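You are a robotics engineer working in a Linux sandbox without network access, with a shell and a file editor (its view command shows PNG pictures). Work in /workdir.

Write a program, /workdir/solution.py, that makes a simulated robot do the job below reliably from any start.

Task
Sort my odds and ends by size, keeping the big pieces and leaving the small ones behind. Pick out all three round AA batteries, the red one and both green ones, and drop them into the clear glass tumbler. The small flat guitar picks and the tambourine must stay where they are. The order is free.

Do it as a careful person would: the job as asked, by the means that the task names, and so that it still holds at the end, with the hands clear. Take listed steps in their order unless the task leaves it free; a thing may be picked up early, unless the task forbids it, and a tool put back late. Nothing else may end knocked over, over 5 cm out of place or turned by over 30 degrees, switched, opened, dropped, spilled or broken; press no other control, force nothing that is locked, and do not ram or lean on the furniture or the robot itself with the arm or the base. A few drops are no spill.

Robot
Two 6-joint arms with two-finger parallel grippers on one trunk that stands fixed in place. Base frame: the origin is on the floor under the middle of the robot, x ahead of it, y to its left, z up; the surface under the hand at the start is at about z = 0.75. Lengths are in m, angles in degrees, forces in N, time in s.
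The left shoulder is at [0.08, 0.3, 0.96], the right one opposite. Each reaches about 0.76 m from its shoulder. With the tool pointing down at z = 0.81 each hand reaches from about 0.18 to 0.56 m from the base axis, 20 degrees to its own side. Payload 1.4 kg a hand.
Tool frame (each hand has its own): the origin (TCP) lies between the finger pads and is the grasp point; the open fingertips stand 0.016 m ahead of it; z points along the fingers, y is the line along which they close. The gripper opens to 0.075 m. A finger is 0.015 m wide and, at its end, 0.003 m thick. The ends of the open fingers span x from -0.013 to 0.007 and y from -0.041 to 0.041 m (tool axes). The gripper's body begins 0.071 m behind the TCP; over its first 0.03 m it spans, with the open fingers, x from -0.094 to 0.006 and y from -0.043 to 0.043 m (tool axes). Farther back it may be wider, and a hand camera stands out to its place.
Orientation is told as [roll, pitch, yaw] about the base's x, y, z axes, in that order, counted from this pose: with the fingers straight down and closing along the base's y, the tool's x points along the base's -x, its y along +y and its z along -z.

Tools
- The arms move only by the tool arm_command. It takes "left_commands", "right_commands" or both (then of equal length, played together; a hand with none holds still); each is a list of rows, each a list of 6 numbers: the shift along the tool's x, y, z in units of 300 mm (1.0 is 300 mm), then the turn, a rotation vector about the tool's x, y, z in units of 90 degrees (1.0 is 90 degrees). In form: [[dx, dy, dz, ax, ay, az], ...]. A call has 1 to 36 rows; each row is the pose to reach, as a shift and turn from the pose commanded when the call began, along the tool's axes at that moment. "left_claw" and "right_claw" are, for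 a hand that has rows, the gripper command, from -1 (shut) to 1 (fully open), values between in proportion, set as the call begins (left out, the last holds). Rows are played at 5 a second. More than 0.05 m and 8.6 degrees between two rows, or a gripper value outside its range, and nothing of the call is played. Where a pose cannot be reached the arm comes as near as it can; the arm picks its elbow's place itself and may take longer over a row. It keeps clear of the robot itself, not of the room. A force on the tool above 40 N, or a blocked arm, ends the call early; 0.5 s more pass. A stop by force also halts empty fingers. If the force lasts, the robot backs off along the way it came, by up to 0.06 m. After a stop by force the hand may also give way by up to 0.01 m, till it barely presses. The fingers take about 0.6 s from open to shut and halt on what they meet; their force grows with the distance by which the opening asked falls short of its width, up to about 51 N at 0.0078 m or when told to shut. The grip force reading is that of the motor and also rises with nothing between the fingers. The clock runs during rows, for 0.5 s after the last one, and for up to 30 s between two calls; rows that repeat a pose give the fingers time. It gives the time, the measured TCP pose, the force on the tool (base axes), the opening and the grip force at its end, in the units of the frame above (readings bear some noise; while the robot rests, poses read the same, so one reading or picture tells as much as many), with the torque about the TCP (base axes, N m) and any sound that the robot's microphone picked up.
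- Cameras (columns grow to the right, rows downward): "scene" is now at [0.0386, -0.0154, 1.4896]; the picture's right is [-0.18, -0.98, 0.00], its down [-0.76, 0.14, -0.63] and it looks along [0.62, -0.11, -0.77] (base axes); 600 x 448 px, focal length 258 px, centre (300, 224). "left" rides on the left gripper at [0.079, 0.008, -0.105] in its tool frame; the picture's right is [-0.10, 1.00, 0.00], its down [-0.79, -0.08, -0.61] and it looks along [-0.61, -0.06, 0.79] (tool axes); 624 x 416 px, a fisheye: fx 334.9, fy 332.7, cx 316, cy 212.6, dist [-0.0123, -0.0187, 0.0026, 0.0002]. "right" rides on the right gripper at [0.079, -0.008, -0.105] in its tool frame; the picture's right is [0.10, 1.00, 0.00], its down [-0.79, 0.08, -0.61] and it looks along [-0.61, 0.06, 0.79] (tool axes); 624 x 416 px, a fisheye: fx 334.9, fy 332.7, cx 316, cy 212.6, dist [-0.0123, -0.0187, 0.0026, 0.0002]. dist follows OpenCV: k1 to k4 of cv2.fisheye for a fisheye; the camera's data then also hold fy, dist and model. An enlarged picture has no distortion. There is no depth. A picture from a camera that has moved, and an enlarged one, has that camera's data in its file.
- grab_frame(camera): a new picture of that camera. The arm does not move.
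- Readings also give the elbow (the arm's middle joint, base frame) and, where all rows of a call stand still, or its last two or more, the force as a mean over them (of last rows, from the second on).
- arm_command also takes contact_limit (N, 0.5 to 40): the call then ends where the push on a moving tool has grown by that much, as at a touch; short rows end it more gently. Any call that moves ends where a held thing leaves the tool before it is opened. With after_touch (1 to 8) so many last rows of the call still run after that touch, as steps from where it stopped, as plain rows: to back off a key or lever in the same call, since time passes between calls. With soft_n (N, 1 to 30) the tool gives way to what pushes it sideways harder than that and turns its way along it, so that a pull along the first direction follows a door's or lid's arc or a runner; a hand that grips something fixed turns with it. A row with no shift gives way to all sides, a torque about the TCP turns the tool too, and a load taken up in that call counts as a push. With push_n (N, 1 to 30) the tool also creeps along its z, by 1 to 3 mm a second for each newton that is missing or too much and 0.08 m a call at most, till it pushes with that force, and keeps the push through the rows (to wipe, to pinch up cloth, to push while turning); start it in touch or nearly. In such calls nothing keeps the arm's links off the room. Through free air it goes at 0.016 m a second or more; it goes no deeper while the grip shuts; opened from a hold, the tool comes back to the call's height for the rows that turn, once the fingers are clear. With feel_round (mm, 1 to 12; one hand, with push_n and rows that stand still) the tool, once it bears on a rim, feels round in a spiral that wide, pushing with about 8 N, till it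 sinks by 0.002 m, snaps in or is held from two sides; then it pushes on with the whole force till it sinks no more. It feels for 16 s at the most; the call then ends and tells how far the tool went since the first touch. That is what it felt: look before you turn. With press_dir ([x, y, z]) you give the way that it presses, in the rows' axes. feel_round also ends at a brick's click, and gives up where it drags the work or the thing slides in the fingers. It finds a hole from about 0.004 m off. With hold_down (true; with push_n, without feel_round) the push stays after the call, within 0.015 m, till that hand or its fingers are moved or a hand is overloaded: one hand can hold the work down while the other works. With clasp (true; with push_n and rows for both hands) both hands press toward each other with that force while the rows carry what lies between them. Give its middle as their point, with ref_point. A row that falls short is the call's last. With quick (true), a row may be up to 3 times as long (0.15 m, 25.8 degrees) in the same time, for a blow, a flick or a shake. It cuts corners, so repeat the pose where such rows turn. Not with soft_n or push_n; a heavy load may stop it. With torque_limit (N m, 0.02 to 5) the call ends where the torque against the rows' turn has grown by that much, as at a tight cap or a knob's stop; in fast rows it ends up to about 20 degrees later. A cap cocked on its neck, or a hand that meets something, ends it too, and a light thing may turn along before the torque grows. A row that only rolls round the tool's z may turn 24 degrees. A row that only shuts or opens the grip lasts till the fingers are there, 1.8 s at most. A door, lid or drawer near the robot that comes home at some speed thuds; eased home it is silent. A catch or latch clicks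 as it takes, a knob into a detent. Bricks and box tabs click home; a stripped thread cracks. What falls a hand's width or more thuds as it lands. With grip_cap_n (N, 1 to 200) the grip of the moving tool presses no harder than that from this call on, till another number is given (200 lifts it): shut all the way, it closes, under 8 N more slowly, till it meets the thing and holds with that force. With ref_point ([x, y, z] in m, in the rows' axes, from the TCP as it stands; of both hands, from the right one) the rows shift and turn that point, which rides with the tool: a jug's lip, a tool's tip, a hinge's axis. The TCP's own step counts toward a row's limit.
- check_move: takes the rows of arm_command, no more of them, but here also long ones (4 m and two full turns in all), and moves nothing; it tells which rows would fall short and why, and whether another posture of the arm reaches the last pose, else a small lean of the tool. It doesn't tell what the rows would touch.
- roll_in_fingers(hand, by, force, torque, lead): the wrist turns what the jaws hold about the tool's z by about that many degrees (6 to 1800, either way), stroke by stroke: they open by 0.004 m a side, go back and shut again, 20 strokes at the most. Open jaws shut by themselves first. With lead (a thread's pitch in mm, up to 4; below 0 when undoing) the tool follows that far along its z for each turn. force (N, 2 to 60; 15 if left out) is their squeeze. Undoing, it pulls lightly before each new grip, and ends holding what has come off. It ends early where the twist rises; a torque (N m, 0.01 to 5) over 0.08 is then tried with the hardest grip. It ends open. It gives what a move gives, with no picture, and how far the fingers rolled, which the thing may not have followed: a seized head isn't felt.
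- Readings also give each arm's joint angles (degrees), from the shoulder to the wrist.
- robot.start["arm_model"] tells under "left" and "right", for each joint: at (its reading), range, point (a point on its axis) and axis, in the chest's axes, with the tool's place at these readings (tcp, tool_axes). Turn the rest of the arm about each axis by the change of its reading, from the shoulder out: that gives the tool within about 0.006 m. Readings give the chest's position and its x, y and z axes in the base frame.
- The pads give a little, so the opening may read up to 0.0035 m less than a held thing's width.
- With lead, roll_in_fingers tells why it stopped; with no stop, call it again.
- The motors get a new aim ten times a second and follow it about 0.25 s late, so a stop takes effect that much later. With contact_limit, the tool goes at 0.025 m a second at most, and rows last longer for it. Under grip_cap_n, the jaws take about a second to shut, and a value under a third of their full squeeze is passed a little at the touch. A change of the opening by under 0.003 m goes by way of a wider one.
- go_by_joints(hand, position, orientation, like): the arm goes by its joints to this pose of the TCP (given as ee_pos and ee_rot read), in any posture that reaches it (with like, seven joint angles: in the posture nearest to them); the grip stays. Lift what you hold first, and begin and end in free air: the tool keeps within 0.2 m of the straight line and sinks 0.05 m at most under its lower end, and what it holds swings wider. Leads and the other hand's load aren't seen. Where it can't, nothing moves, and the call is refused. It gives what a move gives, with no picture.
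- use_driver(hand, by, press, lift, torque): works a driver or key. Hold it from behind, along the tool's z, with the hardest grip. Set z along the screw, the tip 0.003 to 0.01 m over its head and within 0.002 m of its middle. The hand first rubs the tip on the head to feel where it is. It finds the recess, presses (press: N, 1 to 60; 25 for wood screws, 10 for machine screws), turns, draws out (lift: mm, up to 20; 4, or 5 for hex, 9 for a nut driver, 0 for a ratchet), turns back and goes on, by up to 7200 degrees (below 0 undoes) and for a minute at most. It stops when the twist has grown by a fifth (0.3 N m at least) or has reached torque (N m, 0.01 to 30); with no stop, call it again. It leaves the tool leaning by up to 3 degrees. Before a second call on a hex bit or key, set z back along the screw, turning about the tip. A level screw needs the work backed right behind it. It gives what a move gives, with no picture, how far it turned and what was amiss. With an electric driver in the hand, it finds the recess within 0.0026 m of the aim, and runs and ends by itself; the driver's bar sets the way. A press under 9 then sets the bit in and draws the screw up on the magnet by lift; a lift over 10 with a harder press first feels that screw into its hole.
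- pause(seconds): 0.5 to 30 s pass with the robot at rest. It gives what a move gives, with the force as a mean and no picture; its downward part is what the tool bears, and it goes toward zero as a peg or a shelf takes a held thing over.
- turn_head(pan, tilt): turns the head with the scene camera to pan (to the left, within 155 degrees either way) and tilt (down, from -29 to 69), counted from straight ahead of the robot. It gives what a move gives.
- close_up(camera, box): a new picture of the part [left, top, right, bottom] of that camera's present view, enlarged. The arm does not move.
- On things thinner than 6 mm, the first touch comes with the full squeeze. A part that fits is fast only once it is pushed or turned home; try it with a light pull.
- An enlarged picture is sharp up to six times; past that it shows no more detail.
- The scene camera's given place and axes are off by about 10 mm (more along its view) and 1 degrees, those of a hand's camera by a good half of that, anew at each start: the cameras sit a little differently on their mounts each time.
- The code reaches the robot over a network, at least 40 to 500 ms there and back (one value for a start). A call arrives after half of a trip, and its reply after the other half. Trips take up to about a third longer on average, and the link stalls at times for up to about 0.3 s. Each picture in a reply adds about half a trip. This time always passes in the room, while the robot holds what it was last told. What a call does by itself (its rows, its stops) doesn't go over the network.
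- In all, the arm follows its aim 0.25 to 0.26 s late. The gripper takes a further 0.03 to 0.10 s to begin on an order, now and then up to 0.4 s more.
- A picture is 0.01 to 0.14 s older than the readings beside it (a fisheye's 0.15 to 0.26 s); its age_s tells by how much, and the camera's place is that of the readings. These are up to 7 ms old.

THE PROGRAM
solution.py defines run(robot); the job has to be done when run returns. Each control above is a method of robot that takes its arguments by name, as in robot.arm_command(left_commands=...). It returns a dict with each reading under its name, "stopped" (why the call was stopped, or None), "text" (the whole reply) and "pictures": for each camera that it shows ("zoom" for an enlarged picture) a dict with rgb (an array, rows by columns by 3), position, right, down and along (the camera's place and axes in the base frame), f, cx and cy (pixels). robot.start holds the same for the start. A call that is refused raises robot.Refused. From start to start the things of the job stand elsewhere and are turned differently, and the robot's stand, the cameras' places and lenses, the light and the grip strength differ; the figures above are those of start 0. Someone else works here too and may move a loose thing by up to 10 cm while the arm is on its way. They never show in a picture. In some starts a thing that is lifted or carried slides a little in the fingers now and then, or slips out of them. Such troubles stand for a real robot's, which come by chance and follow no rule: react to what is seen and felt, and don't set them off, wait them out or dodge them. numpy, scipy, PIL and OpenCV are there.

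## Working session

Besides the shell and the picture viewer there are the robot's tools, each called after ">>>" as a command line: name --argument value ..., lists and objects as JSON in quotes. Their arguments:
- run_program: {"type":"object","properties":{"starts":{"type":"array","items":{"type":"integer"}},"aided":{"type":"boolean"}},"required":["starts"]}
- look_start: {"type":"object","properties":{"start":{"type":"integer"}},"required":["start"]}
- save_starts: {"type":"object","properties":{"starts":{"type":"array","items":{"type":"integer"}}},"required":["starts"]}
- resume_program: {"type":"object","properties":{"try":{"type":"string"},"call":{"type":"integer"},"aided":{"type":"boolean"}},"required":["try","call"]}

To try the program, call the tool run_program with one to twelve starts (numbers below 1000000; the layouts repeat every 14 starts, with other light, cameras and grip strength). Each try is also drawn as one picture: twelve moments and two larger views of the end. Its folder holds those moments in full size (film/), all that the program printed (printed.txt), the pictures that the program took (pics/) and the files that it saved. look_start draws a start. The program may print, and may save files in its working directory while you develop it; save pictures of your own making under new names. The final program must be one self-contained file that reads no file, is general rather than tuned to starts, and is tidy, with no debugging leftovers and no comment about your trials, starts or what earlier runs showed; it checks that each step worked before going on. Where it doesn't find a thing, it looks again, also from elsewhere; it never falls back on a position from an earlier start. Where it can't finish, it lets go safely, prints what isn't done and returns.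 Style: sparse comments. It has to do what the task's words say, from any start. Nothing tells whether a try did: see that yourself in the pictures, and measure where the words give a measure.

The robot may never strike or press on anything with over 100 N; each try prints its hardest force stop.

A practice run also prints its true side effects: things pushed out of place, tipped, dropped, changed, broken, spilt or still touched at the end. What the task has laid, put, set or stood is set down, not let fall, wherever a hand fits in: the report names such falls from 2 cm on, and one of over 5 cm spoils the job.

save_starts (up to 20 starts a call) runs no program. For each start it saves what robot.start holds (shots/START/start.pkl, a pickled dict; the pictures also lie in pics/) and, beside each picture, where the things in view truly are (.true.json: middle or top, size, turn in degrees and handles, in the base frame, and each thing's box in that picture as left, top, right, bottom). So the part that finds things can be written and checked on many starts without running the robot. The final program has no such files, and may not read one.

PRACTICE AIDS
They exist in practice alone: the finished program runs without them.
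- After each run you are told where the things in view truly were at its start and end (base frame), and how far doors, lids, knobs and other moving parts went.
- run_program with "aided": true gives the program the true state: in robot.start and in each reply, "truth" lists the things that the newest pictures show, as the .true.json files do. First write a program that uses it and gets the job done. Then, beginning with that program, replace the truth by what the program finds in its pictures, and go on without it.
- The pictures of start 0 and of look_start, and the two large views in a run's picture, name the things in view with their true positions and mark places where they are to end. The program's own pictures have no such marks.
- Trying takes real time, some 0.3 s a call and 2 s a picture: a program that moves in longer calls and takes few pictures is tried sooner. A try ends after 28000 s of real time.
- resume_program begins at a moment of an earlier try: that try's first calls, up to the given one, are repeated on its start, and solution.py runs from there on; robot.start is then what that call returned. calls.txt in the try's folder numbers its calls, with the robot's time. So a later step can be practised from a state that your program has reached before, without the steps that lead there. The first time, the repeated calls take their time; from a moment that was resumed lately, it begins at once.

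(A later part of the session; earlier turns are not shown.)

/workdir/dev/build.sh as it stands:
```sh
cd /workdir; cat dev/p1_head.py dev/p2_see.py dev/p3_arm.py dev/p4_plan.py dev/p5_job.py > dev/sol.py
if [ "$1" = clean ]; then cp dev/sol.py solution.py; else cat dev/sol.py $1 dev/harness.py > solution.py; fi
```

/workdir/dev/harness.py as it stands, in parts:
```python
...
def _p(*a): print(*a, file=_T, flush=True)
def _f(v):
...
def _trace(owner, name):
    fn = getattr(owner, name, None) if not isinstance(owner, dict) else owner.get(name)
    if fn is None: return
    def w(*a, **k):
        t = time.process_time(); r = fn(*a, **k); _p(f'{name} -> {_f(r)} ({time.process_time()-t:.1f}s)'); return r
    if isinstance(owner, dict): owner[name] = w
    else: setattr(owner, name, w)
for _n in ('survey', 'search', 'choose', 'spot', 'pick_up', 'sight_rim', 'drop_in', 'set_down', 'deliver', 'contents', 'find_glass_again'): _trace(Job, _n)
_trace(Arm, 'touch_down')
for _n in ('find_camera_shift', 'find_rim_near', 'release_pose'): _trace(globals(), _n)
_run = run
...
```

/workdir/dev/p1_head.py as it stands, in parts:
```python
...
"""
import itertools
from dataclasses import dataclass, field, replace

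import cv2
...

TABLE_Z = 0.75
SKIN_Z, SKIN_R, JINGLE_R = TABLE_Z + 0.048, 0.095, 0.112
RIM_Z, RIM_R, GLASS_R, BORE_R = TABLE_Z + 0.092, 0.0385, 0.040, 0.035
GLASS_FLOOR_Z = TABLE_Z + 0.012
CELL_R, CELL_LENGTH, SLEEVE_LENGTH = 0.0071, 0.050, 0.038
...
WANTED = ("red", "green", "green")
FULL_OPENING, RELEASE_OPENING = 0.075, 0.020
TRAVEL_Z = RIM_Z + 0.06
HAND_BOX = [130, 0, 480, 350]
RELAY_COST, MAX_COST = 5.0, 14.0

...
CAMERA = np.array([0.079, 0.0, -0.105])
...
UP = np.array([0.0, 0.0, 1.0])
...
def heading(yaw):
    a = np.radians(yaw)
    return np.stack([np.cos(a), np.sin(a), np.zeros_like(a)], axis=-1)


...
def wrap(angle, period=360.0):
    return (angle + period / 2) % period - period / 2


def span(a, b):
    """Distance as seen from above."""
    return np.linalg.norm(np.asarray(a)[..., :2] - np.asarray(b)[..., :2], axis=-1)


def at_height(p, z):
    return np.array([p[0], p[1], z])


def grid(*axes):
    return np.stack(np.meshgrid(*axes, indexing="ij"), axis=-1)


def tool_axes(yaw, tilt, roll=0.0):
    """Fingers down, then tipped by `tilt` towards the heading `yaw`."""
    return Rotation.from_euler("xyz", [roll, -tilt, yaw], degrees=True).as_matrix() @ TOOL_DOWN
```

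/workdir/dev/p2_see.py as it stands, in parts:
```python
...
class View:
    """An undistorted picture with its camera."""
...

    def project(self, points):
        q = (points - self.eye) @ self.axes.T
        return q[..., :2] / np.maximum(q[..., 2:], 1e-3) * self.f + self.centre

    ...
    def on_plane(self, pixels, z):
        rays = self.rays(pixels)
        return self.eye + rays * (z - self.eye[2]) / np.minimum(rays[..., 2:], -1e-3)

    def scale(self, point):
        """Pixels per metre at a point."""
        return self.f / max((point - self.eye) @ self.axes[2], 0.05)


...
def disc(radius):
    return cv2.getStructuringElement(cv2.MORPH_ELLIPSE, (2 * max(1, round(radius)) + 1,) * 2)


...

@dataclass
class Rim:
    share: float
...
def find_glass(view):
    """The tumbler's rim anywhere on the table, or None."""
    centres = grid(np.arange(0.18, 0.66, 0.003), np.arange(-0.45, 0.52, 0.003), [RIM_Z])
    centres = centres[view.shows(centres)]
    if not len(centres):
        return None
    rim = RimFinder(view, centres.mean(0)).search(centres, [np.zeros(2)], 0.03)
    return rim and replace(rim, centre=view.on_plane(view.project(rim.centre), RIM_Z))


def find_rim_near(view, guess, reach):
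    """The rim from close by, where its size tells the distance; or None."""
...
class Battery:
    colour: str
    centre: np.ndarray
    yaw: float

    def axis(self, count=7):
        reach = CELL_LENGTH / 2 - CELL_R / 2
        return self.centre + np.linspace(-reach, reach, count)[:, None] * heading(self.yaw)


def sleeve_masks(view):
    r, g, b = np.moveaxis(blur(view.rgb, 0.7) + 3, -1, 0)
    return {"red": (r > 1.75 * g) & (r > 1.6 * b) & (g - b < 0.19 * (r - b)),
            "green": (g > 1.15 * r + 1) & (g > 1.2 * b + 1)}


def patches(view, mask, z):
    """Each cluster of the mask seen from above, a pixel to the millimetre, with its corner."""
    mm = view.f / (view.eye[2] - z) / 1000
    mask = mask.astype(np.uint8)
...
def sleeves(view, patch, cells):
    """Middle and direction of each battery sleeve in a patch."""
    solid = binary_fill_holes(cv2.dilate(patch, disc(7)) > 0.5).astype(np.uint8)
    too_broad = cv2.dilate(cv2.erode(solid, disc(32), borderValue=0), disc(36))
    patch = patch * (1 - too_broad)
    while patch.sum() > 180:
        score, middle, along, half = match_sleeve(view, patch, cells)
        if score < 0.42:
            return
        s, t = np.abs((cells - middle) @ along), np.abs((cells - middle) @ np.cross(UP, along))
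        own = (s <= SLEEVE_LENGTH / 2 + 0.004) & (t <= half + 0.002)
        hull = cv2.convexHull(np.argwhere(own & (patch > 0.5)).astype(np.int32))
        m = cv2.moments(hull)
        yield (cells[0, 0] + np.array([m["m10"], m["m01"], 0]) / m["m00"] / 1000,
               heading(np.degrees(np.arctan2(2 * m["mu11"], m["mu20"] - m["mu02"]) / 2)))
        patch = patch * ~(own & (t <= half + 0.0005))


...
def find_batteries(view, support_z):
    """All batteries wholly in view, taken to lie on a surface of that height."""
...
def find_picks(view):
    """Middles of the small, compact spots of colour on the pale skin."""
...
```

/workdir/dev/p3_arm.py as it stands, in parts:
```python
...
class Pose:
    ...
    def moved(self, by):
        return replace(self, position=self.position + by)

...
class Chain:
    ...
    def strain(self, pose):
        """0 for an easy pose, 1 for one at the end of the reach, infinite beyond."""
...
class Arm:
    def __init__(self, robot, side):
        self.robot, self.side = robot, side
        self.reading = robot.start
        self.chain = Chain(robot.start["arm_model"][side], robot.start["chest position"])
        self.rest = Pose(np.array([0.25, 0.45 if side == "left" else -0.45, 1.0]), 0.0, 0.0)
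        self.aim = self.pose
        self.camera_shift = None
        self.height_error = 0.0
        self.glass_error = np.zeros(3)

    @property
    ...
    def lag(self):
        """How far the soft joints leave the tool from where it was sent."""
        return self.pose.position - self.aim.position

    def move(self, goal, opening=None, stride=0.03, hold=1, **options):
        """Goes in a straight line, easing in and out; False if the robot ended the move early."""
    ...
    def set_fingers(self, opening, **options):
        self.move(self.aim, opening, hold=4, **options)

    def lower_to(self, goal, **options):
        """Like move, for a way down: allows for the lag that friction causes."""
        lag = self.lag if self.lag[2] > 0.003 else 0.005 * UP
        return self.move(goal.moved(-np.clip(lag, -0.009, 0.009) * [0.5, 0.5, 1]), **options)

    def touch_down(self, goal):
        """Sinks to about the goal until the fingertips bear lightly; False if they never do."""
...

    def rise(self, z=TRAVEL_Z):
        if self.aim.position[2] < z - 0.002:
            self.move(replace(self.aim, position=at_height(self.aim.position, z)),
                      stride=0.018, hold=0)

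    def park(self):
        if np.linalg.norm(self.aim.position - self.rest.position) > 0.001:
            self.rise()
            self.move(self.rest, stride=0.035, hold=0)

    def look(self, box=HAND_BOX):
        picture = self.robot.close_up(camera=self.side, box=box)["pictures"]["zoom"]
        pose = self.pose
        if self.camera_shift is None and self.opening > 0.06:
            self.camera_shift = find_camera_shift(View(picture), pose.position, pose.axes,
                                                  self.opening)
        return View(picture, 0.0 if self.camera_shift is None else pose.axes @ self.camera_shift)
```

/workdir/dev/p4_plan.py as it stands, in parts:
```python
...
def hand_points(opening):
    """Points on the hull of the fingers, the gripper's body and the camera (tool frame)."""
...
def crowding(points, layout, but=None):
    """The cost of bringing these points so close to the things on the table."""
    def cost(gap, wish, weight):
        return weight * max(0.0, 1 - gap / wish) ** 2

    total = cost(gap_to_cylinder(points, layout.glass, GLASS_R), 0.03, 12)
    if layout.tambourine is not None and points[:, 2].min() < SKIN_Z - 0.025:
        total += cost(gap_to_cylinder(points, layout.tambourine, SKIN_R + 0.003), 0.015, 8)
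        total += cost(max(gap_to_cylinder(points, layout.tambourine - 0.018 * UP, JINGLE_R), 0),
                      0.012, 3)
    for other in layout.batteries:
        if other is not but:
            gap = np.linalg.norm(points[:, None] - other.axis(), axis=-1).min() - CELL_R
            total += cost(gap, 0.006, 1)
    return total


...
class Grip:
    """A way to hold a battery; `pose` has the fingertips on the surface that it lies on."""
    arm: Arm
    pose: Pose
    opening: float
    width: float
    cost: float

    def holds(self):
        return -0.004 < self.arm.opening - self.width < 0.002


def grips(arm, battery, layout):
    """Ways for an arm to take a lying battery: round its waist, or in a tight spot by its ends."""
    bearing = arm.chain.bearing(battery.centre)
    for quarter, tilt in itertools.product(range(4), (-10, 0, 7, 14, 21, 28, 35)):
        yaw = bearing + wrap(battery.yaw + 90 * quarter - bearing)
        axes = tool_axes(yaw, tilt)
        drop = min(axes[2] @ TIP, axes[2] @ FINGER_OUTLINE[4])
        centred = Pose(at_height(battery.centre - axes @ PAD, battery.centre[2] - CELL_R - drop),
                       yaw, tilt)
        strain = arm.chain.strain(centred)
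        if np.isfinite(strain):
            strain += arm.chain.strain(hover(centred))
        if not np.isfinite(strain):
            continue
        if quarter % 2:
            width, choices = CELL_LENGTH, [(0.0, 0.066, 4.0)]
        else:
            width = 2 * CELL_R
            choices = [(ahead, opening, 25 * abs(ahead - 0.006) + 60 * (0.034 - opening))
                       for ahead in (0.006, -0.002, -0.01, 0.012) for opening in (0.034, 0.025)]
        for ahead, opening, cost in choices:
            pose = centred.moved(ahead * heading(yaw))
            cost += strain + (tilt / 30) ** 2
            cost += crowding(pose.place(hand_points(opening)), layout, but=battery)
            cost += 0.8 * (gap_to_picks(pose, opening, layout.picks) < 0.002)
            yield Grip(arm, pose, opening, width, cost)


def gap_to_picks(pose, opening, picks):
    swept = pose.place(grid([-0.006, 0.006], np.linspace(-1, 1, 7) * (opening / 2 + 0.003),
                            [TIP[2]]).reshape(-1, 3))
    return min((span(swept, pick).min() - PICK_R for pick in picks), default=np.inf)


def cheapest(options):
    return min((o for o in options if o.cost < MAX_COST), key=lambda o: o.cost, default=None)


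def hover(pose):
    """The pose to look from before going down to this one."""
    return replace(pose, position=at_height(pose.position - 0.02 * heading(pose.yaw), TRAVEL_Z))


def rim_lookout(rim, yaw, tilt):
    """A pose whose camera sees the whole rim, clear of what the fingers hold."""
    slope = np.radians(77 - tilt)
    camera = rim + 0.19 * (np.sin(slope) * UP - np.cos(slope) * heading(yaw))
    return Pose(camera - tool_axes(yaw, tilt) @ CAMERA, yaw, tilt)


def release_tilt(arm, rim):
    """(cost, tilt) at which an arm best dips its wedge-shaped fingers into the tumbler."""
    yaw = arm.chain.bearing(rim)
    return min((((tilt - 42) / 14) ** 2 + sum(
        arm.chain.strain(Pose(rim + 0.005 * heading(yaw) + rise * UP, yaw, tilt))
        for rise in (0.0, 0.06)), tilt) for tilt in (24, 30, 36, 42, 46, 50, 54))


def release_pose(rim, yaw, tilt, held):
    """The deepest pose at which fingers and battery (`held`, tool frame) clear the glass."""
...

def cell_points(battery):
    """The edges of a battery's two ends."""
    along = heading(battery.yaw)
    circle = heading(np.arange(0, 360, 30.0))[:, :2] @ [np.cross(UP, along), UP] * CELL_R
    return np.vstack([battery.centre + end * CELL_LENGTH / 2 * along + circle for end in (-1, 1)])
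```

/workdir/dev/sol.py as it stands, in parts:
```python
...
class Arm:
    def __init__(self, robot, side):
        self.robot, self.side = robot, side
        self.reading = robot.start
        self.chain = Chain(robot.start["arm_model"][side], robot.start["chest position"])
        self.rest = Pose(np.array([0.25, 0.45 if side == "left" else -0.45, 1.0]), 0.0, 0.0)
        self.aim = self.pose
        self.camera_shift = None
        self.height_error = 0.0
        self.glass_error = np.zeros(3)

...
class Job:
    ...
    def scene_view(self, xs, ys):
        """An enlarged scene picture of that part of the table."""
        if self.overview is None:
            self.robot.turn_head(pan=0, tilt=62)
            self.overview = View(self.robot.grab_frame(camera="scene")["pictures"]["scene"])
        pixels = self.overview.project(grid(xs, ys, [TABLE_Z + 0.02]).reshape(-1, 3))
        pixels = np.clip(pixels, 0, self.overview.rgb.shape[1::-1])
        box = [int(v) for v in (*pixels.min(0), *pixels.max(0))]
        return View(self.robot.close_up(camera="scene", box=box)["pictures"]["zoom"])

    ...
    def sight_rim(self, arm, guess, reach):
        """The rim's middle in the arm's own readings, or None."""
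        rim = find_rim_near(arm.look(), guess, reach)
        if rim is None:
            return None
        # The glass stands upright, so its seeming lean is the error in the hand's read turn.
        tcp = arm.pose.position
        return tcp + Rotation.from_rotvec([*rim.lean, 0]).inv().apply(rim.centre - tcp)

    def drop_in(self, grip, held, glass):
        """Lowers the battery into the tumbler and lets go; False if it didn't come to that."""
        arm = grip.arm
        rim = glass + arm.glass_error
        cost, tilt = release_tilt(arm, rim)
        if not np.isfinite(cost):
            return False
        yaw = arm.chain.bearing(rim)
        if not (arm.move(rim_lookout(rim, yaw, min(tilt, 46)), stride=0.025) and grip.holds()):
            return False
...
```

View /workdir/pics/m1.png

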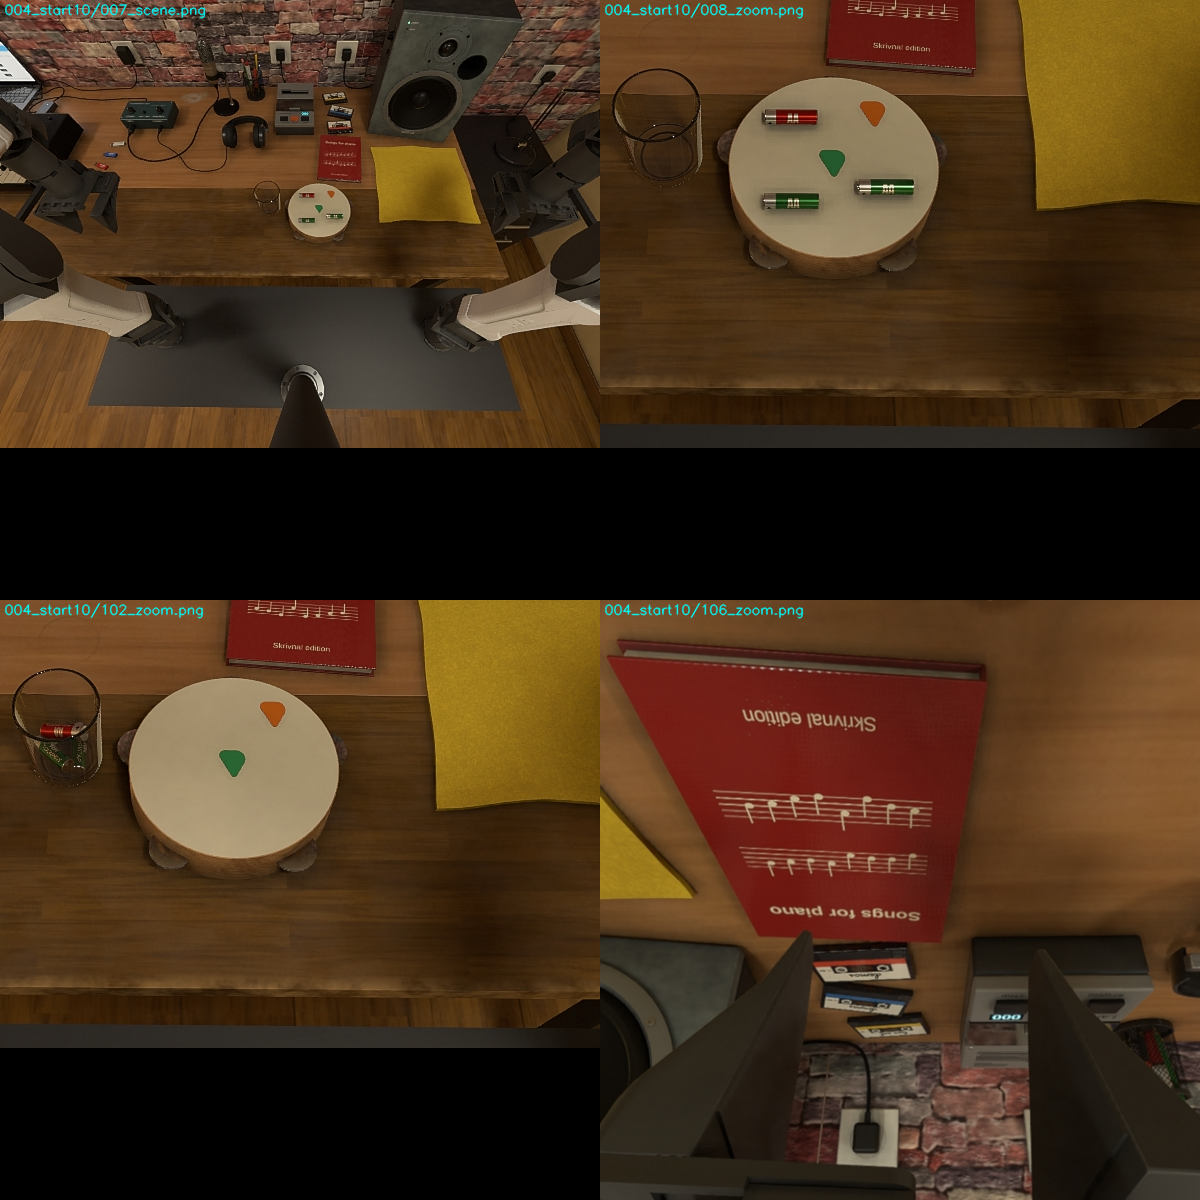

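```bash
cd /workdir; cp -r dev dev_v1
python - <<'EOF'
import re
def sub(path, old, new, count=1):
    s=open(path).read(); assert s.count(old)>=1,(path,old); open(path,'w').write(s.replace(old,new,count))
sub('dev/p1_head.py','import itertools\n','import itertools\nfrom collections import Counter\n')
sub('dev/p1_head.py','RELAY_COST, MAX_COST = 5.0, 14.0','RELAY_COST, MISS_COST, MAX_COST = 5.0, 3.0, 14.0\nMAX_ROUNDS = 20')
sub('dev/p2_see.py','borderValue=0), disc(36))','borderValue=0), disc(55))')
sub('dev/p2_see.py','''    centres = grid(np.arange(0.18, 0.66, 0.003), np.arange(-0.45, 0.52, 0.003), [RIM_Z])
''','''    step = 0.05 * (view.eye[2] - RIM_Z)
    heights = RIM_Z + step * np.arange(-(0.028 // step), 0.028 // step + 1)
    centres = grid(np.arange(0.18, 0.66, 0.003), np.arange(-0.45, 0.52, 0.003), heights)
''')
sub('dev/p2_see.py','''    yaw: float

    def axis(self, count=7):
        reach = CELL_LENGTH / 2 - CELL_R / 2
        return self.centre + np.linspace(-reach, reach, count)[:, None] * heading(self.yaw)
''','''    yaw: float

    @property
    def on_skin(self):
        return self.centre[2] > SKIN_Z

    def axis(self):
        reach = CELL_LENGTH / 2 - CELL_R / 2
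        return self.centre + np.linspace(-reach, reach, 7)[:, None] * heading(self.yaw)

    def outline(self):
        """The edges of its two ends."""
        along = heading(self.yaw)
        circle = heading(np.arange(0, 360, 30.0))[:, :2] @ [np.cross(UP, along), UP] * CELL_R
        return np.vstack([self.centre + end * CELL_LENGTH / 2 * along + circle for end in (-1, 1)])
''')
s=open('dev/p2_see.py').read()
i=s.index('@dataclass\nclass Layout:')
s=s[:i]+'''def colours_in_glass(view, glass):
    """The area of each sleeve colour that shows low in the tumbler, in square millimetres."""
    circle = 0.9 * BORE_R * heading(np.arange(0, 360, 15.0))
    inside = np.vstack([at_height(glass, GLASS_FLOOR_Z + z) + circle for z in (0, 4 * CELL_R)])
    region = np.zeros(view.rgb.shape[:2], np.uint8)
    cv2.fillConvexPoly(region, cv2.convexHull(view.project(inside).astype(np.int32)), 1)
    return {colour: float((mask * region).sum() / (view.scale(inside[0]) / 1000) ** 2)
            for colour, mask in sleeve_masks(view).items()}


def within(point, thing, radius):
    return thing is not None and span(point, thing) < radius


@dataclass
class Layout:
    """Where things are; batteries in the tumbler are left out."""
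    tambourine: np.ndarray = None
    glass: np.ndarray = None
    batteries: list = field(default_factory=list)
    picks: list = field(default_factory=list)

    def add(self, views):
        if self.tambourine is None:
            contrast, middle = max(map(find_tambourine, views), key=lambda found: found[0])
            self.tambourine = middle if contrast > 0.6 else None
        if self.glass is None:
            rim = max(filter(None, map(find_glass, views)), key=lambda r: r.share, default=None)
            self.glass = rim and rim.centre
        for view in views:
            self.batteries += [b for b in self.loose_batteries(view) if not any(
                b.colour == old.colour and span(b.centre, old.centre) < 0.03
                for old in self.batteries)]
            self.picks += [p for p in find_picks(view) if within(p, self.tambourine, SKIN_R)
                           and all(span(p, old) > 0.02 for old in self.picks)]

    def loose_batteries(self, view):
        for battery in find_batteries(view, SKIN_Z):
            if within(battery.centre, self.tambourine, SKIN_R):
                yield battery
        for battery in find_batteries(view, TABLE_Z):
            raised = view.on_plane(view.project(battery.centre), SKIN_Z + CELL_R)
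            if within(battery.centre, WORK_AREA, WORK_R) and not (
                    within(raised, self.tambourine, SKIN_R)
                    or within(battery.centre, self.glass, BORE_R)):
                yield battery


'''
open('dev/p2_see.py','w').write(s)
sub('dev/p1_head.py','TABLE_Z = 0.75\n','TABLE_Z = 0.75\nWORK_AREA, WORK_R = np.array([0.25, 0.0]), 0.5\n')
s=open('dev/p4_plan.py').read()
i=s.index('def cell_points(battery):')
s=s[:i]+'''def resting_places(load, layout, taker):
    """Poses that lay a held battery on a free part of the skin, handy for the arm `taker`."""
    grip = load.grip
    bearing = grip.arm.chain.bearing(layout.tambourine)
    steps = np.linspace(-0.054, 0.054, 7)
    for spot in layout.tambourine + grid(steps, steps, [CELL_R]).reshape(-1, 3):
        for yaw in bearing + np.linspace(-80, 80, 9):
            axes = tool_axes(yaw, grip.pose.tilt)
            pose = Pose(spot - axes @ load.outline.mean(0), yaw, grip.pose.tilt)
            axis = Battery(load.colour, spot, yaw + 90 * grip.by_ends).axis()
            if span(axis, layout.tambourine).max() > SKIN_R - 0.02:
                continue
            cost = grip.arm.chain.strain(pose) + grip.arm.chain.strain(hover(pose))
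            cost += crowding(pose.place(hand_points(grip.opening)), layout)
            for other in layout.picks + [b.axis()[:, None] for b in layout.batteries]:
                cost += 20 * max(0.0, 1 - span(axis, other).min() / 0.05) ** 2
            cost += 5 * span(spot, taker.chain.points[0])
            cost += (wrap(yaw + 90 * grip.by_ends - taker.chain.bearing(spot), 180) / 60) ** 2
            yield replace(grip, pose=pose, cost=cost)


'''
open('dev/p4_plan.py','w').write(s)
sub('dev/p4_plan.py','''    width: float
    cost: float

    def holds(self):
        return -0.004 < self.arm.opening - self.width < 0.002
''','''    by_ends: bool
    cost: float

    @property
    def width(self):
        return CELL_LENGTH if self.by_ends else 2 * CELL_R

    def holds(self):
        return -0.006 < self.arm.opening - self.width < 0.002


@dataclass
class Load:
    """A battery that was taken; `outline` is in the tool frame."""
    colour: str
    grip: Grip
    outline: np.ndarray
    dropped_in: bool = False
''')
sub('dev/p4_plan.py','''            width, choices = CELL_LENGTH, [(0.0, 0.066, 4.0)]
        else:
            width = 2 * CELL_R
''','''            choices = [(0.0, 0.066, 4.0)]
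        else:
''')
sub('dev/p4_plan.py','yield Grip(arm, pose, opening, width, cost)','yield Grip(arm, pose, opening, quarter % 2 == 1, cost)')
sub('dev/p4_plan.py','(-10, 0, 7, 14, 21, 28, 35)','(-20, -10, 0, 7, 14, 21, 28, 35)')
sub('dev/p4_plan.py','GLASS_R), 0.03, 12)','GLASS_R), 0.03, 16)')
sub('dev/p4_plan.py','def rim_lookout(rim, yaw, tilt):','def rim_lookout(rim, yaw, tilt, distance):')
sub('dev/p4_plan.py','rim + 0.19 * (np','rim + distance * (np')
sub('dev/p3_arm.py','''        self.glass_error = np.zeros(3)
''','''        self.scene_error = np.zeros(3)
''')
sub('dev/p3_arm.py','''    def rise(self, z=TRAVEL_Z):''','''    def ease_off(self, height):
        """Lifts the fingertips that little off the surface that they bear on."""
        goal = self.pose.position[2] + height
        self.move(self.aim.moved((self.lag[2] + 0.004) * UP), hold=0)
        for _ in range(10):
            if self.pose.position[2] > goal:
                return
            self.move(self.aim.moved(0.002 * UP), hold=0)

    def rise(self, z=TRAVEL_Z):''')
sub('dev/p3_arm.py','''            self.move(self.rest, stride=0.035, hold=0)
''','''            self.move(self.rest, stride=0.035, hold=0)
            # Rows are relative; naming the pose outright clears what a stop left of the aim.
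            self.reading = self.robot.go_by_joints(
                hand=self.side, position=self.rest.position.tolist(), orientation=[0, 0, 0],
                like=list(self.reading[f"{self.side}_joint angles"]))
            self.aim = self.pose if self.reading["stopped"] else self.rest
''')
EOF
cat > dev/p5_job.py <<'EOF'
# ---------------------------------------------------------------- the job

class Job:
    def __init__(self, robot):
        self.robot = robot
        self.arms = [Arm(robot, "right"), Arm(robot, "left")]
        self.overview = None
        self.layout = Layout()
        self.wanted = Counter(WANTED)
        self.in_glass = {}
        self.load = None
        self.misses = []

    def park(self):
        for arm in self.arms:
            arm.park()

    def scene_view(self, xs, ys):
        """An enlarged scene picture of that part of the table."""
        if self.overview is None:
            self.robot.turn_head(pan=0, tilt=62)
            self.overview = View(self.robot.grab_frame(camera="scene")["pictures"]["scene"])
        pixels = self.overview.project(grid(xs, ys, [TABLE_Z + 0.02]).reshape(-1, 3))
        pixels = np.clip(pixels, 0, self.overview.rgb.shape[1::-1])
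        box = [int(v) for v in (*pixels.min(0), *pixels.max(0))]
        return View(self.robot.close_up(camera="scene", box=box)["pictures"]["zoom"])

    def looks(self):
        """Sets of views: the table's middle, then closer and wider, then from the hands."""
        yield [self.scene_view((0.19, 0.64), ys) for ys in ((-0.36, 0.14), (-0.06, 0.44))]
        yield [self.scene_view((x, x + 0.32), (y, y + 0.36))
               for x in (0.12, 0.38) for y in (-0.52, -0.29, -0.07, 0.16)]
        for arm in self.arms:
            for pose in arm.lookouts:
                if np.isfinite(arm.chain.strain(pose)) and arm.move(pose, FULL_OPENING):
                    yield [arm.look().corrected(arm.scene_error + arm.height_error * UP)]
            arm.park()

    def survey(self):
        """Looks until it has the tumbler and a battery to take; gives that and the grip."""
        self.park()
        self.layout, counted = Layout(), False
        for views in self.looks():
            self.layout.add(views)
            if self.layout.glass is None:
                continue
            if not counted:
                self.take_stock()
                counted = True
            choice = self.choose()
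            if choice or not self.wanted:
                self.park()
                return choice
        return None

    def take_stock(self):
        """Ticks off the battery last carried, if it shows in the tumbler."""
        glass, load = self.layout.glass, self.load
        shown = colours_in_glass(self.scene_view(*(glass[:2, None] + [-0.1, 0.1])), glass)
        if load:
            outside = sum(b.colour == load.colour for b in self.layout.batteries)
            fell_in = (shown[load.colour] > self.in_glass[load.colour] + MIN_AREA
                       and outside < self.wanted[load.colour])
            if fell_in or (load.dropped_in and shown[load.colour] > MIN_AREA):
                self.wanted -= Counter([load.colour])
        self.wanted |= Counter(b.colour for b in self.layout.batteries if b.on_skin)
        self.in_glass, self.load = shown, None

    def misses_at(self, battery, arm):
        return sum(a is arm and span(place, battery.centre) < 0.015 for a, place in self.misses)

    def choose(self):
        """The battery that is easiest to take and the grip for it, or None."""
        layout, options = self.layout, []
        astray = self.wanted - Counter(b.colour for b in layout.batteries if b.on_skin)
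        for arm in self.arms:
            onward = min(release_tilt(arm, layout.glass + arm.scene_error)[0], RELAY_COST)
            for battery in layout.batteries:
                grip = cheapest(grips(arm, battery, layout))
                misses = self.misses_at(battery, arm)
                if grip and misses < MAX_MISSES and (battery.on_skin or astray[battery.colour]):
                    options.append((grip.cost + onward + MISS_COST * misses, (battery, grip)))
        return min(options, key=lambda option: option[0], default=(0, None))[1]

    def spot(self, arm, view, battery, reach):
        """The battery as the hand sees it lie (or None), and the small things around it."""
        view = view.corrected(arm.height_error * UP)
        seen = Layout(batteries=find_batteries(view, battery.centre[2] - CELL_R),
                      picks=find_picks(view) if battery.on_skin else [])
        near = [b for b in seen.batteries
                if b.colour == battery.colour and span(b.centre, battery.centre) < reach]
        return min(near, key=lambda b: span(b.centre, battery.centre), default=None), seen

    def size_up(self, battery, grip):
        """From above the battery: it and its surroundings in the arm's own readings, or None."""
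        arm, layout = grip.arm, self.layout
        if not arm.move(hover(grip.pose), FULL_OPENING):
            return None
        view = arm.look()
        expected = replace(battery, centre=battery.centre + arm.scene_error)
        found, local = self.spot(arm, view, expected, 0.06)
        if found is None or arm.camera_shift is None:
            return None
        offset = found.centre - battery.centre
        gaps = [span(old + offset, new) for old in layout.picks for new in local.picks]
        if min(gaps, default=0) > 0.02 and not self.misses_at(battery, arm):
            return None
        local.glass = layout.glass + offset
        if layout.tambourine is not None:
            local.tambourine = layout.tambourine + offset
        if not battery.on_skin and span(battery.centre, layout.glass) < 0.055:
            local.glass = self.sight_rim(arm, view, local.glass, 0.045)
            if local.glass is None or span(found.centre, local.glass) < BORE_R:
                return None
            local.glass[2] = RIM_Z
        arm.scene_error = offset
        return found, local

    def pick_up(self, battery, rough):
        """Takes the battery about as the grip `rough` has it; gives the load, or None."""
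        arm = rough.arm
        sized = self.size_up(battery, rough)
        if sized is None:
            return None
        planned, local = sized
        grip = cheapest(g for g in grips(arm, planned, local)
                        if abs(g.pose.yaw - rough.pose.yaw) < 25)
        if grip is None:
            return None

        def pose_for(now):
            turn = wrap(now.yaw - planned.yaw, 180)
            lever = Rotation.from_euler("z", turn, degrees=True).apply(
                grip.pose.position - planned.centre)
            return replace(grip.pose, position=now.centre + lever + arm.height_error * UP,
                           yaw=grip.pose.yaw + turn)

        found = planned
        for _ in range(3):
            if not arm.lower_to(pose_for(found).moved(0.035 * UP), grip.opening, stride=0.015):
                return None
            found = self.spot(arm, arm.look(), found, 0.018)[0]
            if found is None or abs(wrap(found.yaw - planned.yaw, 180)) > 15:
                return None
            if not arm.touch_down(pose_for(found)):
                return None
            error = arm.pose.position[2] - grip.pose.position[2]
            if abs(error) > 0.03:
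                return None
            arm.height_error = error
            found = self.spot(arm, arm.look(), found, 0.025)[0]
            if found is None:
                return None
            along, across = np.abs(heading(grip.pose.yaw + np.array([0, 90]))
                                   @ (pose_for(found).position - arm.pose.position))
            if (along < (0.004 if grip.by_ends else 0.009)
                    and across < (grip.opening - grip.width) / 2):
                if gap_to_picks(arm.pose, grip.opening, local.picks) < 0.002:
                    arm.ease_off(0.002)
                arm.set_fingers(0.0, grip_cap_n=GRIP_FORCE)
                if grip.holds():
                    pose = arm.pose
                    outline = (found.outline() + error * UP - pose.position) @ pose.axes
                    return Load(found.colour, grip, outline - [0, outline[:, 1].mean(), 0])
                arm.set_fingers(grip.opening)
            arm.rise(arm.pose.position[2] + 0.06)
        return None

    def sight_rim(self, arm, view, guess, reach):
        """The rim's middle in the arm's own readings, or None."""
        rim = find_rim_near(view, guess, reach)
        if rim is None:
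            return None
        # The glass stands upright, so its seeming lean is the error in the hand's read turn.
        tcp = arm.pose.position
        return tcp + Rotation.from_rotvec([*rim.lean, 0]).inv().apply(rim.centre - tcp)

    def approach_glass(self, grip, guess):
        """Carries the battery up to the tumbler; gives its rim as the hand sees it, or None."""
        arm = grip.arm
        yaw = arm.chain.bearing(guess)
        for distance, reach in ((0.19, 0.054), (0.3, 0.135)):
            pose = rim_lookout(guess, yaw, min(release_tilt(arm, guess)[1], 46), distance)
            if not np.isfinite(arm.chain.strain(pose)):
                continue
            if not (arm.move(pose, stride=0.025) and grip.holds()):
                return None
            rim = self.sight_rim(arm, arm.look(), guess, reach)
            if rim is not None:
                return rim
        return None

    def drop_in(self, load, rim):
        """Lowers the battery into the tumbler and lets go; False if it didn't come to that."""
        arm = load.grip.arm
        yaw, tilt = arm.chain.bearing(rim), release_tilt(arm, rim)[1]

        def lower_and_look(pose, stride, reach):
            if arm.lower_to(pose, stride=stride) and load.grip.holds():
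                return self.sight_rim(arm, arm.look(), rim, reach)
            return None

        goal = release_pose(rim, yaw, tilt, load.outline)
        for _ in range(4):
            rise = max(rim[2] + 0.012 - goal.place(load.outline)[:, 2].min(),
                       rim[2] + 0.055 - goal.place(CAMERA)[2])
            rim = lower_and_look(goal.moved(rise * UP), 0.015, 0.021)
            if rim is None:
                return False
            goal = release_pose(rim, yaw, tilt, load.outline)
            if span(goal.position, arm.pose.position) < 0.006:
                break
        else:
            return False
        for above in (0.018, 0.0):
            if not within(rim, lower_and_look(goal.moved(above * UP), 0.008, 0.009), 0.012):
                return False
        if span(goal.position, arm.pose.position) > 0.008 or arm.lag[2] > 0.02:
            return False
        arm.set_fingers(RELEASE_OPENING)
        arm.rise(rim[2] + 0.07)
        return True

    def deliver(self, load):
        """Brings the load into the tumbler, following it if it is moved; True once it is in."""
        arm = load.grip.arm
        rim = self.layout.glass + arm.scene_error + arm.height_error * UP
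        for _ in range(4):
            arm.rise()
            if not load.grip.holds() or not np.isfinite(release_tilt(arm, rim)[0]):
                return False
            rim = self.approach_glass(load.grip, rim)
            if rim is None:
                return False
            self.layout.glass = at_height(rim - arm.scene_error, RIM_Z)
            if np.isfinite(release_tilt(arm, rim)[0]) and self.drop_in(load, rim):
                return True
        return False

    def set_down(self, load):
        """Lays the battery on the tambourine again, or else where it was taken from."""
        grip, layout = load.grip, self.layout
        arm, pose = grip.arm, grip.pose
        if layout.tambourine is not None:
            taker = min(self.arms, key=lambda a: release_tilt(a, layout.glass)[0])
            place = cheapest(resting_places(load, layout, taker))
            if place:
                pose = place.pose.moved(arm.scene_error)
        pose = pose.moved(arm.height_error * UP)
        arm.rise()
        if not (arm.move(hover(pose), stride=0.025)
                and arm.lower_to(pose.moved(0.03 * UP), stride=0.015)):
            return
        if not arm.touch_down(pose):
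            arm.touch_down(arm.pose.moved(-0.005 * UP))
        arm.set_fingers(grip.width + 0.008)
        arm.rise()

    def let_go(self):
        if self.load and self.load.grip.holds():
            self.set_down(self.load)

    def work(self):
        choice = self.survey()
        for _ in range(MAX_ROUNDS):
            if choice is None:
                return
            battery, grip = choice
            self.load = self.pick_up(battery, grip)
            self.misses.append((grip.arm, battery.centre))
            if self.load:
                self.layout.batteries = [b for b in self.layout.batteries if b is not battery]
                if not self.load.grip.by_ends:
                    self.load.dropped_in = self.deliver(self.load)
                self.let_go()
            choice = self.survey()

    def report(self):
        if not self.wanted:
            return "All three batteries are in the tumbler."
        left = " and ".join(f"{count} {colour}" for colour, count in self.wanted.items())
        reason = "; the tumbler was not found" if self.layout.glass is None else ""
        return f"Not done: of the batteries, {left} not seen in the tumbler{reason}."


def run(robot):
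    job = Job(robot)
    try:
        job.work()
    except robot.Refused as refusal:
        print(f"The robot refused a call: {refusal}")
        with contextlib.suppress(robot.Refused):
            job.let_go()
            job.park()
    print(job.report())
EOF
python - <<'EOF'
def sub(path, old, new, count=1):
    s=open(path).read(); assert s.count(old)>=1,(path,old); open(path,'w').write(s.replace(old,new,count))
sub('dev/p1_head.py','import itertools\n','import contextlib\nimport itertools\n')
sub('dev/p1_head.py','MAX_ROUNDS = 20','MAX_ROUNDS, MAX_MISSES = 20, 3\nGRIP_FORCE = 35\nMIN_AREA = 50')
sub('dev/p2_see.py','''    def project(self, points):''','''    def corrected(self, error):
        """The same view from a camera whose given place is off by that much."""
        view = copy.copy(self)
        view.eye = self.eye - error
        return view

    def project(self, points):''')
sub('dev/p1_head.py','import itertools\n','import copy\nimport itertools\n')
sub('dev/p3_arm.py','def lower_to(self, goal, **options):','def lower_to(self, goal, opening=None, **options):')
sub('dev/p3_arm.py','''        return self.move(goal.moved(-np.clip(lag, -0.009, 0.009) * [0.5, 0.5, 1]), **options)''','''        return self.move(goal.moved(-np.clip(lag, -0.009, 0.009) * [0.5, 0.5, 1]), opening,
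                         **options)''')
sub('dev/harness.py',"'set_down', 'deliver', 'contents', 'find_glass_again')","'set_down', 'deliver', 'size_up')")
sub('dev/harness.py',"('find_camera_shift', 'find_rim_near', 'release_pose')","('find_camera_shift', 'find_rim_near', 'release_pose', 'colours_in_glass')")
sub('dev/harness.py',"_trace(Arm, 'touch_down')","""_trace(Arm, 'touch_down'); _trace(Arm, 'ease_off')
_add = Layout.add
def _add2(s, views): t = time.process_time(); _add(s, views); _p('add ->', _f(s), f'({time.process_time()-t:.1f}s)')
Layout.add = _add2""")
sub('dev/harness.py',"'survey', 'search', 'choose'","'survey'")
EOF
sh dev/build.sh; python -c "
import sys; sys.path.insert(0,'dev'); import sol,pickle,numpy as np
class R: pass
r=R(); r.start=pickle.load(open('shots/0/start.pkl','rb'))
print([k for k in r.start])
for side,s in (('right',-1),('left',1)):
    a=sol.Arm(r,side)
    for x,y,z,yaw,t in [(0.27,0.12,1.0,0,0),(0.25,0.12,1.0,0,-10),(0.5,0.3,1.0,-75,0),(0.52,0.28,1.0,-80,0),(0.46,0.05,1.0,-65,0),(0.46,0.05,0.98,-65,0),(0.3,0.35,1.0,0,0),(0.42,0.15,1.0,0,0)]:
        print(side,x,y,z,yaw,t,a.chain.strain(sol.Pose(np.array([x,s*y,z]),s*yaw,t)))
    for g in ([.32,.094],[.455,.253],[.4,.195],[.25,.15],[.32,.3]):
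        rim=np.array([*g,sol.RIM_Z]); c,t=sol.release_tilt(a,rim)
        print(g,round(c,2),t,[(round(a.chain.strain(p),2),p.position.round(2)) for p in (sol.rim_lookout(rim,a.chain.bearing(rim),min(t,46),d) for d in (.19,.3))])
"
```

```text
['stopped', 'text', 'time', 'left_ee_pos', 'left_ee_rot', 'left_force', 'left_wrist_torque', 'left_gripper_width', 'left_grip_force', 'left_joint angles', 'left_elbow', 'right_ee_pos', 'right_ee_rot', 'right_force', 'right_wrist_torque', 'right_gripper_width', 'right_grip_force', 'right_joint angles', 'right_elbow', 'chest position', 'chest axes', 'head pan, tilt', 'pictures', 'arm_model']
right 0.27 0.12 1.0 0 0 0.0
right 0.25 0.12 1.0 0 -10 inf
right 0.5 0.3 1.0 -75 0 inf
right 0.52 0.28 1.0 -80 0 inf
right 0.46 0.05 1.0 -65 0 inf
right 0.46 0.05 0.98 -65 0 inf
right 0.3 0.35 1.0 0 0 0.0
right 0.42 0.15 1.0 0 0 inf
[0.32, 0.094] 0.0 42 [(0.0, array([0.31, 0.07, 0.93])), (0.0, array([ 0.26, -0.  ,  0.99]))]
[0.455, 0.253] 1.74 54 [(np.float64(0.86), array([0.44, 0.23, 0.92])), (0.0, array([0.38, 0.15, 0.98]))]
[0.4, 0.195] 0.0 42 [(0.0, array([0.38, 0.17, 0.93])), (0.0, array([0.33, 0.1 , 0.99]))]
[0.25, 0.15] 0.0 42 [(0.0, array([0.24, 0.13, 0.93])), (0.0, array([0.2 , 0.04, 0.99]))]
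[0.32, 0.3] 0.64 50 [(np.float64(0.03), array([0.31, 0.27, 0.92])), (0.0, array([0.27, 0.18, 0.98]))]
left 0.27 0.12 1.0 0 0 0.0
left 0.25 0.12 1.0 0 -10 inf
left 0.5 0.3 1.0 -75 0 inf
left 0.52 0.28 1.0 -80 0 inf
left 0.46 0.05 1.0 -65 0 inf
left 0.46 0.05 0.98 -65 0 inf
left 0.3 0.35 1.0 0 0 0.0
left 0.42 0.15 1.0 0 0 inf
[0.32, 0.094] 0.6 36 [(np.float64(0.07), array([0.31, 0.11, 0.93])), (np.float64(0.01), array([0.24, 0.16, 1.  ]))]
[0.455, 0.253] 0.05 42 [(np.float64(0.01), array([0.43, 0.26, 0.93])), (np.float64(0.04), array([0.34, 0.27, 0.99]))]
[0.4, 0.195] 0.32 36 [(np.float64(0.01), array([0.38, 0.2 , 0.93])), (np.float64(0.0), array([0.3 , 0.22, 1.  ]))]
[0.25, 0.15] 2.61 24 [(np.float64(0.08), array([0.25, 0.15, 0.93])), (0.0, array([0.2 , 0.19, 1.02]))]
[0.32, 0.3] 1.96 30 [(np.float64(0.2), array([0.31, 0.3 , 0.93])), (np.float64(0.0), array([0.24, 0.3 , 1.01]))]
```

```bash
cd /workdir; python -c "
import sys; sys.path.insert(0,'dev'); import sol,pickle,numpy as np
class R: pass
r=R(); r.start=pickle.load(open('shots/0/start.pkl','rb'))
a=sol.Arm(r,'left')
for x,y,yaw in [(0.27,0.12,0),(0.3,0.35,0),(0.5,0.3,-70),(0.52,0.2,-80),(0.52,0.1,-80),(0.46,0.05,-65),(0.42,0.15,0),(0.4,0.0,-30),(0.25,0.2,-90)]:
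    print(x,y,yaw,[(z,t,round(float(s),2)) for z in (0.94,0.97) for t in (0,8,16) for s in [a.chain.strain(sol.Pose(np.array([x,y,z]),yaw,t))] if np.isfinite(s)])
"
```

```text
0.27 0.12 0 [(0.94, 0, 0.0), (0.94, 8, 0.0), (0.94, 16, 0.0), (0.97, 0, 0.0), (0.97, 8, 0.0), (0.97, 16, 0.0)]
0.3 0.35 0 [(0.94, 0, 0.0), (0.94, 8, 0.0), (0.94, 16, 0.0), (0.97, 0, 0.0), (0.97, 8, 0.0), (0.97, 16, 0.0)]
0.5 0.3 -70 [(0.94, 0, 0.06), (0.94, 8, 0.0), (0.94, 16, 0.0), (0.97, 16, 0.02)]
0.52 0.2 -80 [(0.94, 16, 0.16)]
0.52 0.1 -80 []
0.46 0.05 -65 [(0.94, 16, 0.02), (0.97, 16, 0.28)]
0.42 0.15 0 [(0.94, 0, 0.0), (0.94, 8, 0.0), (0.94, 16, 0.0), (0.97, 8, 0.0), (0.97, 16, 0.0)]
0.4 0.0 -30 [(0.94, 8, 0.18), (0.94, 16, 0.0), (0.97, 16, 0.01)]
0.25 0.2 -90 [(0.94, 0, 0.0), (0.94, 8, 0.0), (0.94, 16, 0.0), (0.97, 0, 0.0), (0.97, 8, 0.0), (0.97, 16, 0.0)]
```

```bash
cd /workdir; python - <<'EOF'
def sub(path, old, new, count=1):
    s=open(path).read(); assert s.count(old)>=1,(path,old); open(path,'w').write(s.replace(old,new,count))
sub('dev/p3_arm.py','''        self.rest = Pose(np.array([0.25, 0.45 if side == "left" else -0.45, 1.0]), 0.0, 0.0)
''','''        out = 1 if side == "left" else -1
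        self.rest = Pose(np.array([0.25, 0.45 * out, 1.0]), 0.0, 0.0)
        self.lookouts = [Pose(np.array([x, y * out, 0.97]), yaw * out, tilt)
                         for x, y, yaw, tilt in LOOKOUTS]
''')
sub('dev/p1_head.py','HAND_BOX =','''# Where the left hand searches the table from (x, y, yaw, tilt); the right one mirrors it.
LOOKOUTS = ((0.26, 0.36, 0, 0), (0.5, 0.3, -75, 16), (0.25, 0.25, -90, 0), (0.24, 0.12, 0, 0))
HAND_BOX =''')
EOF
sh dev/build.sh; python -m pyflakes dev/sol.py 2>&1 | head
```

```text
python3.13: No module named pyflakes
```

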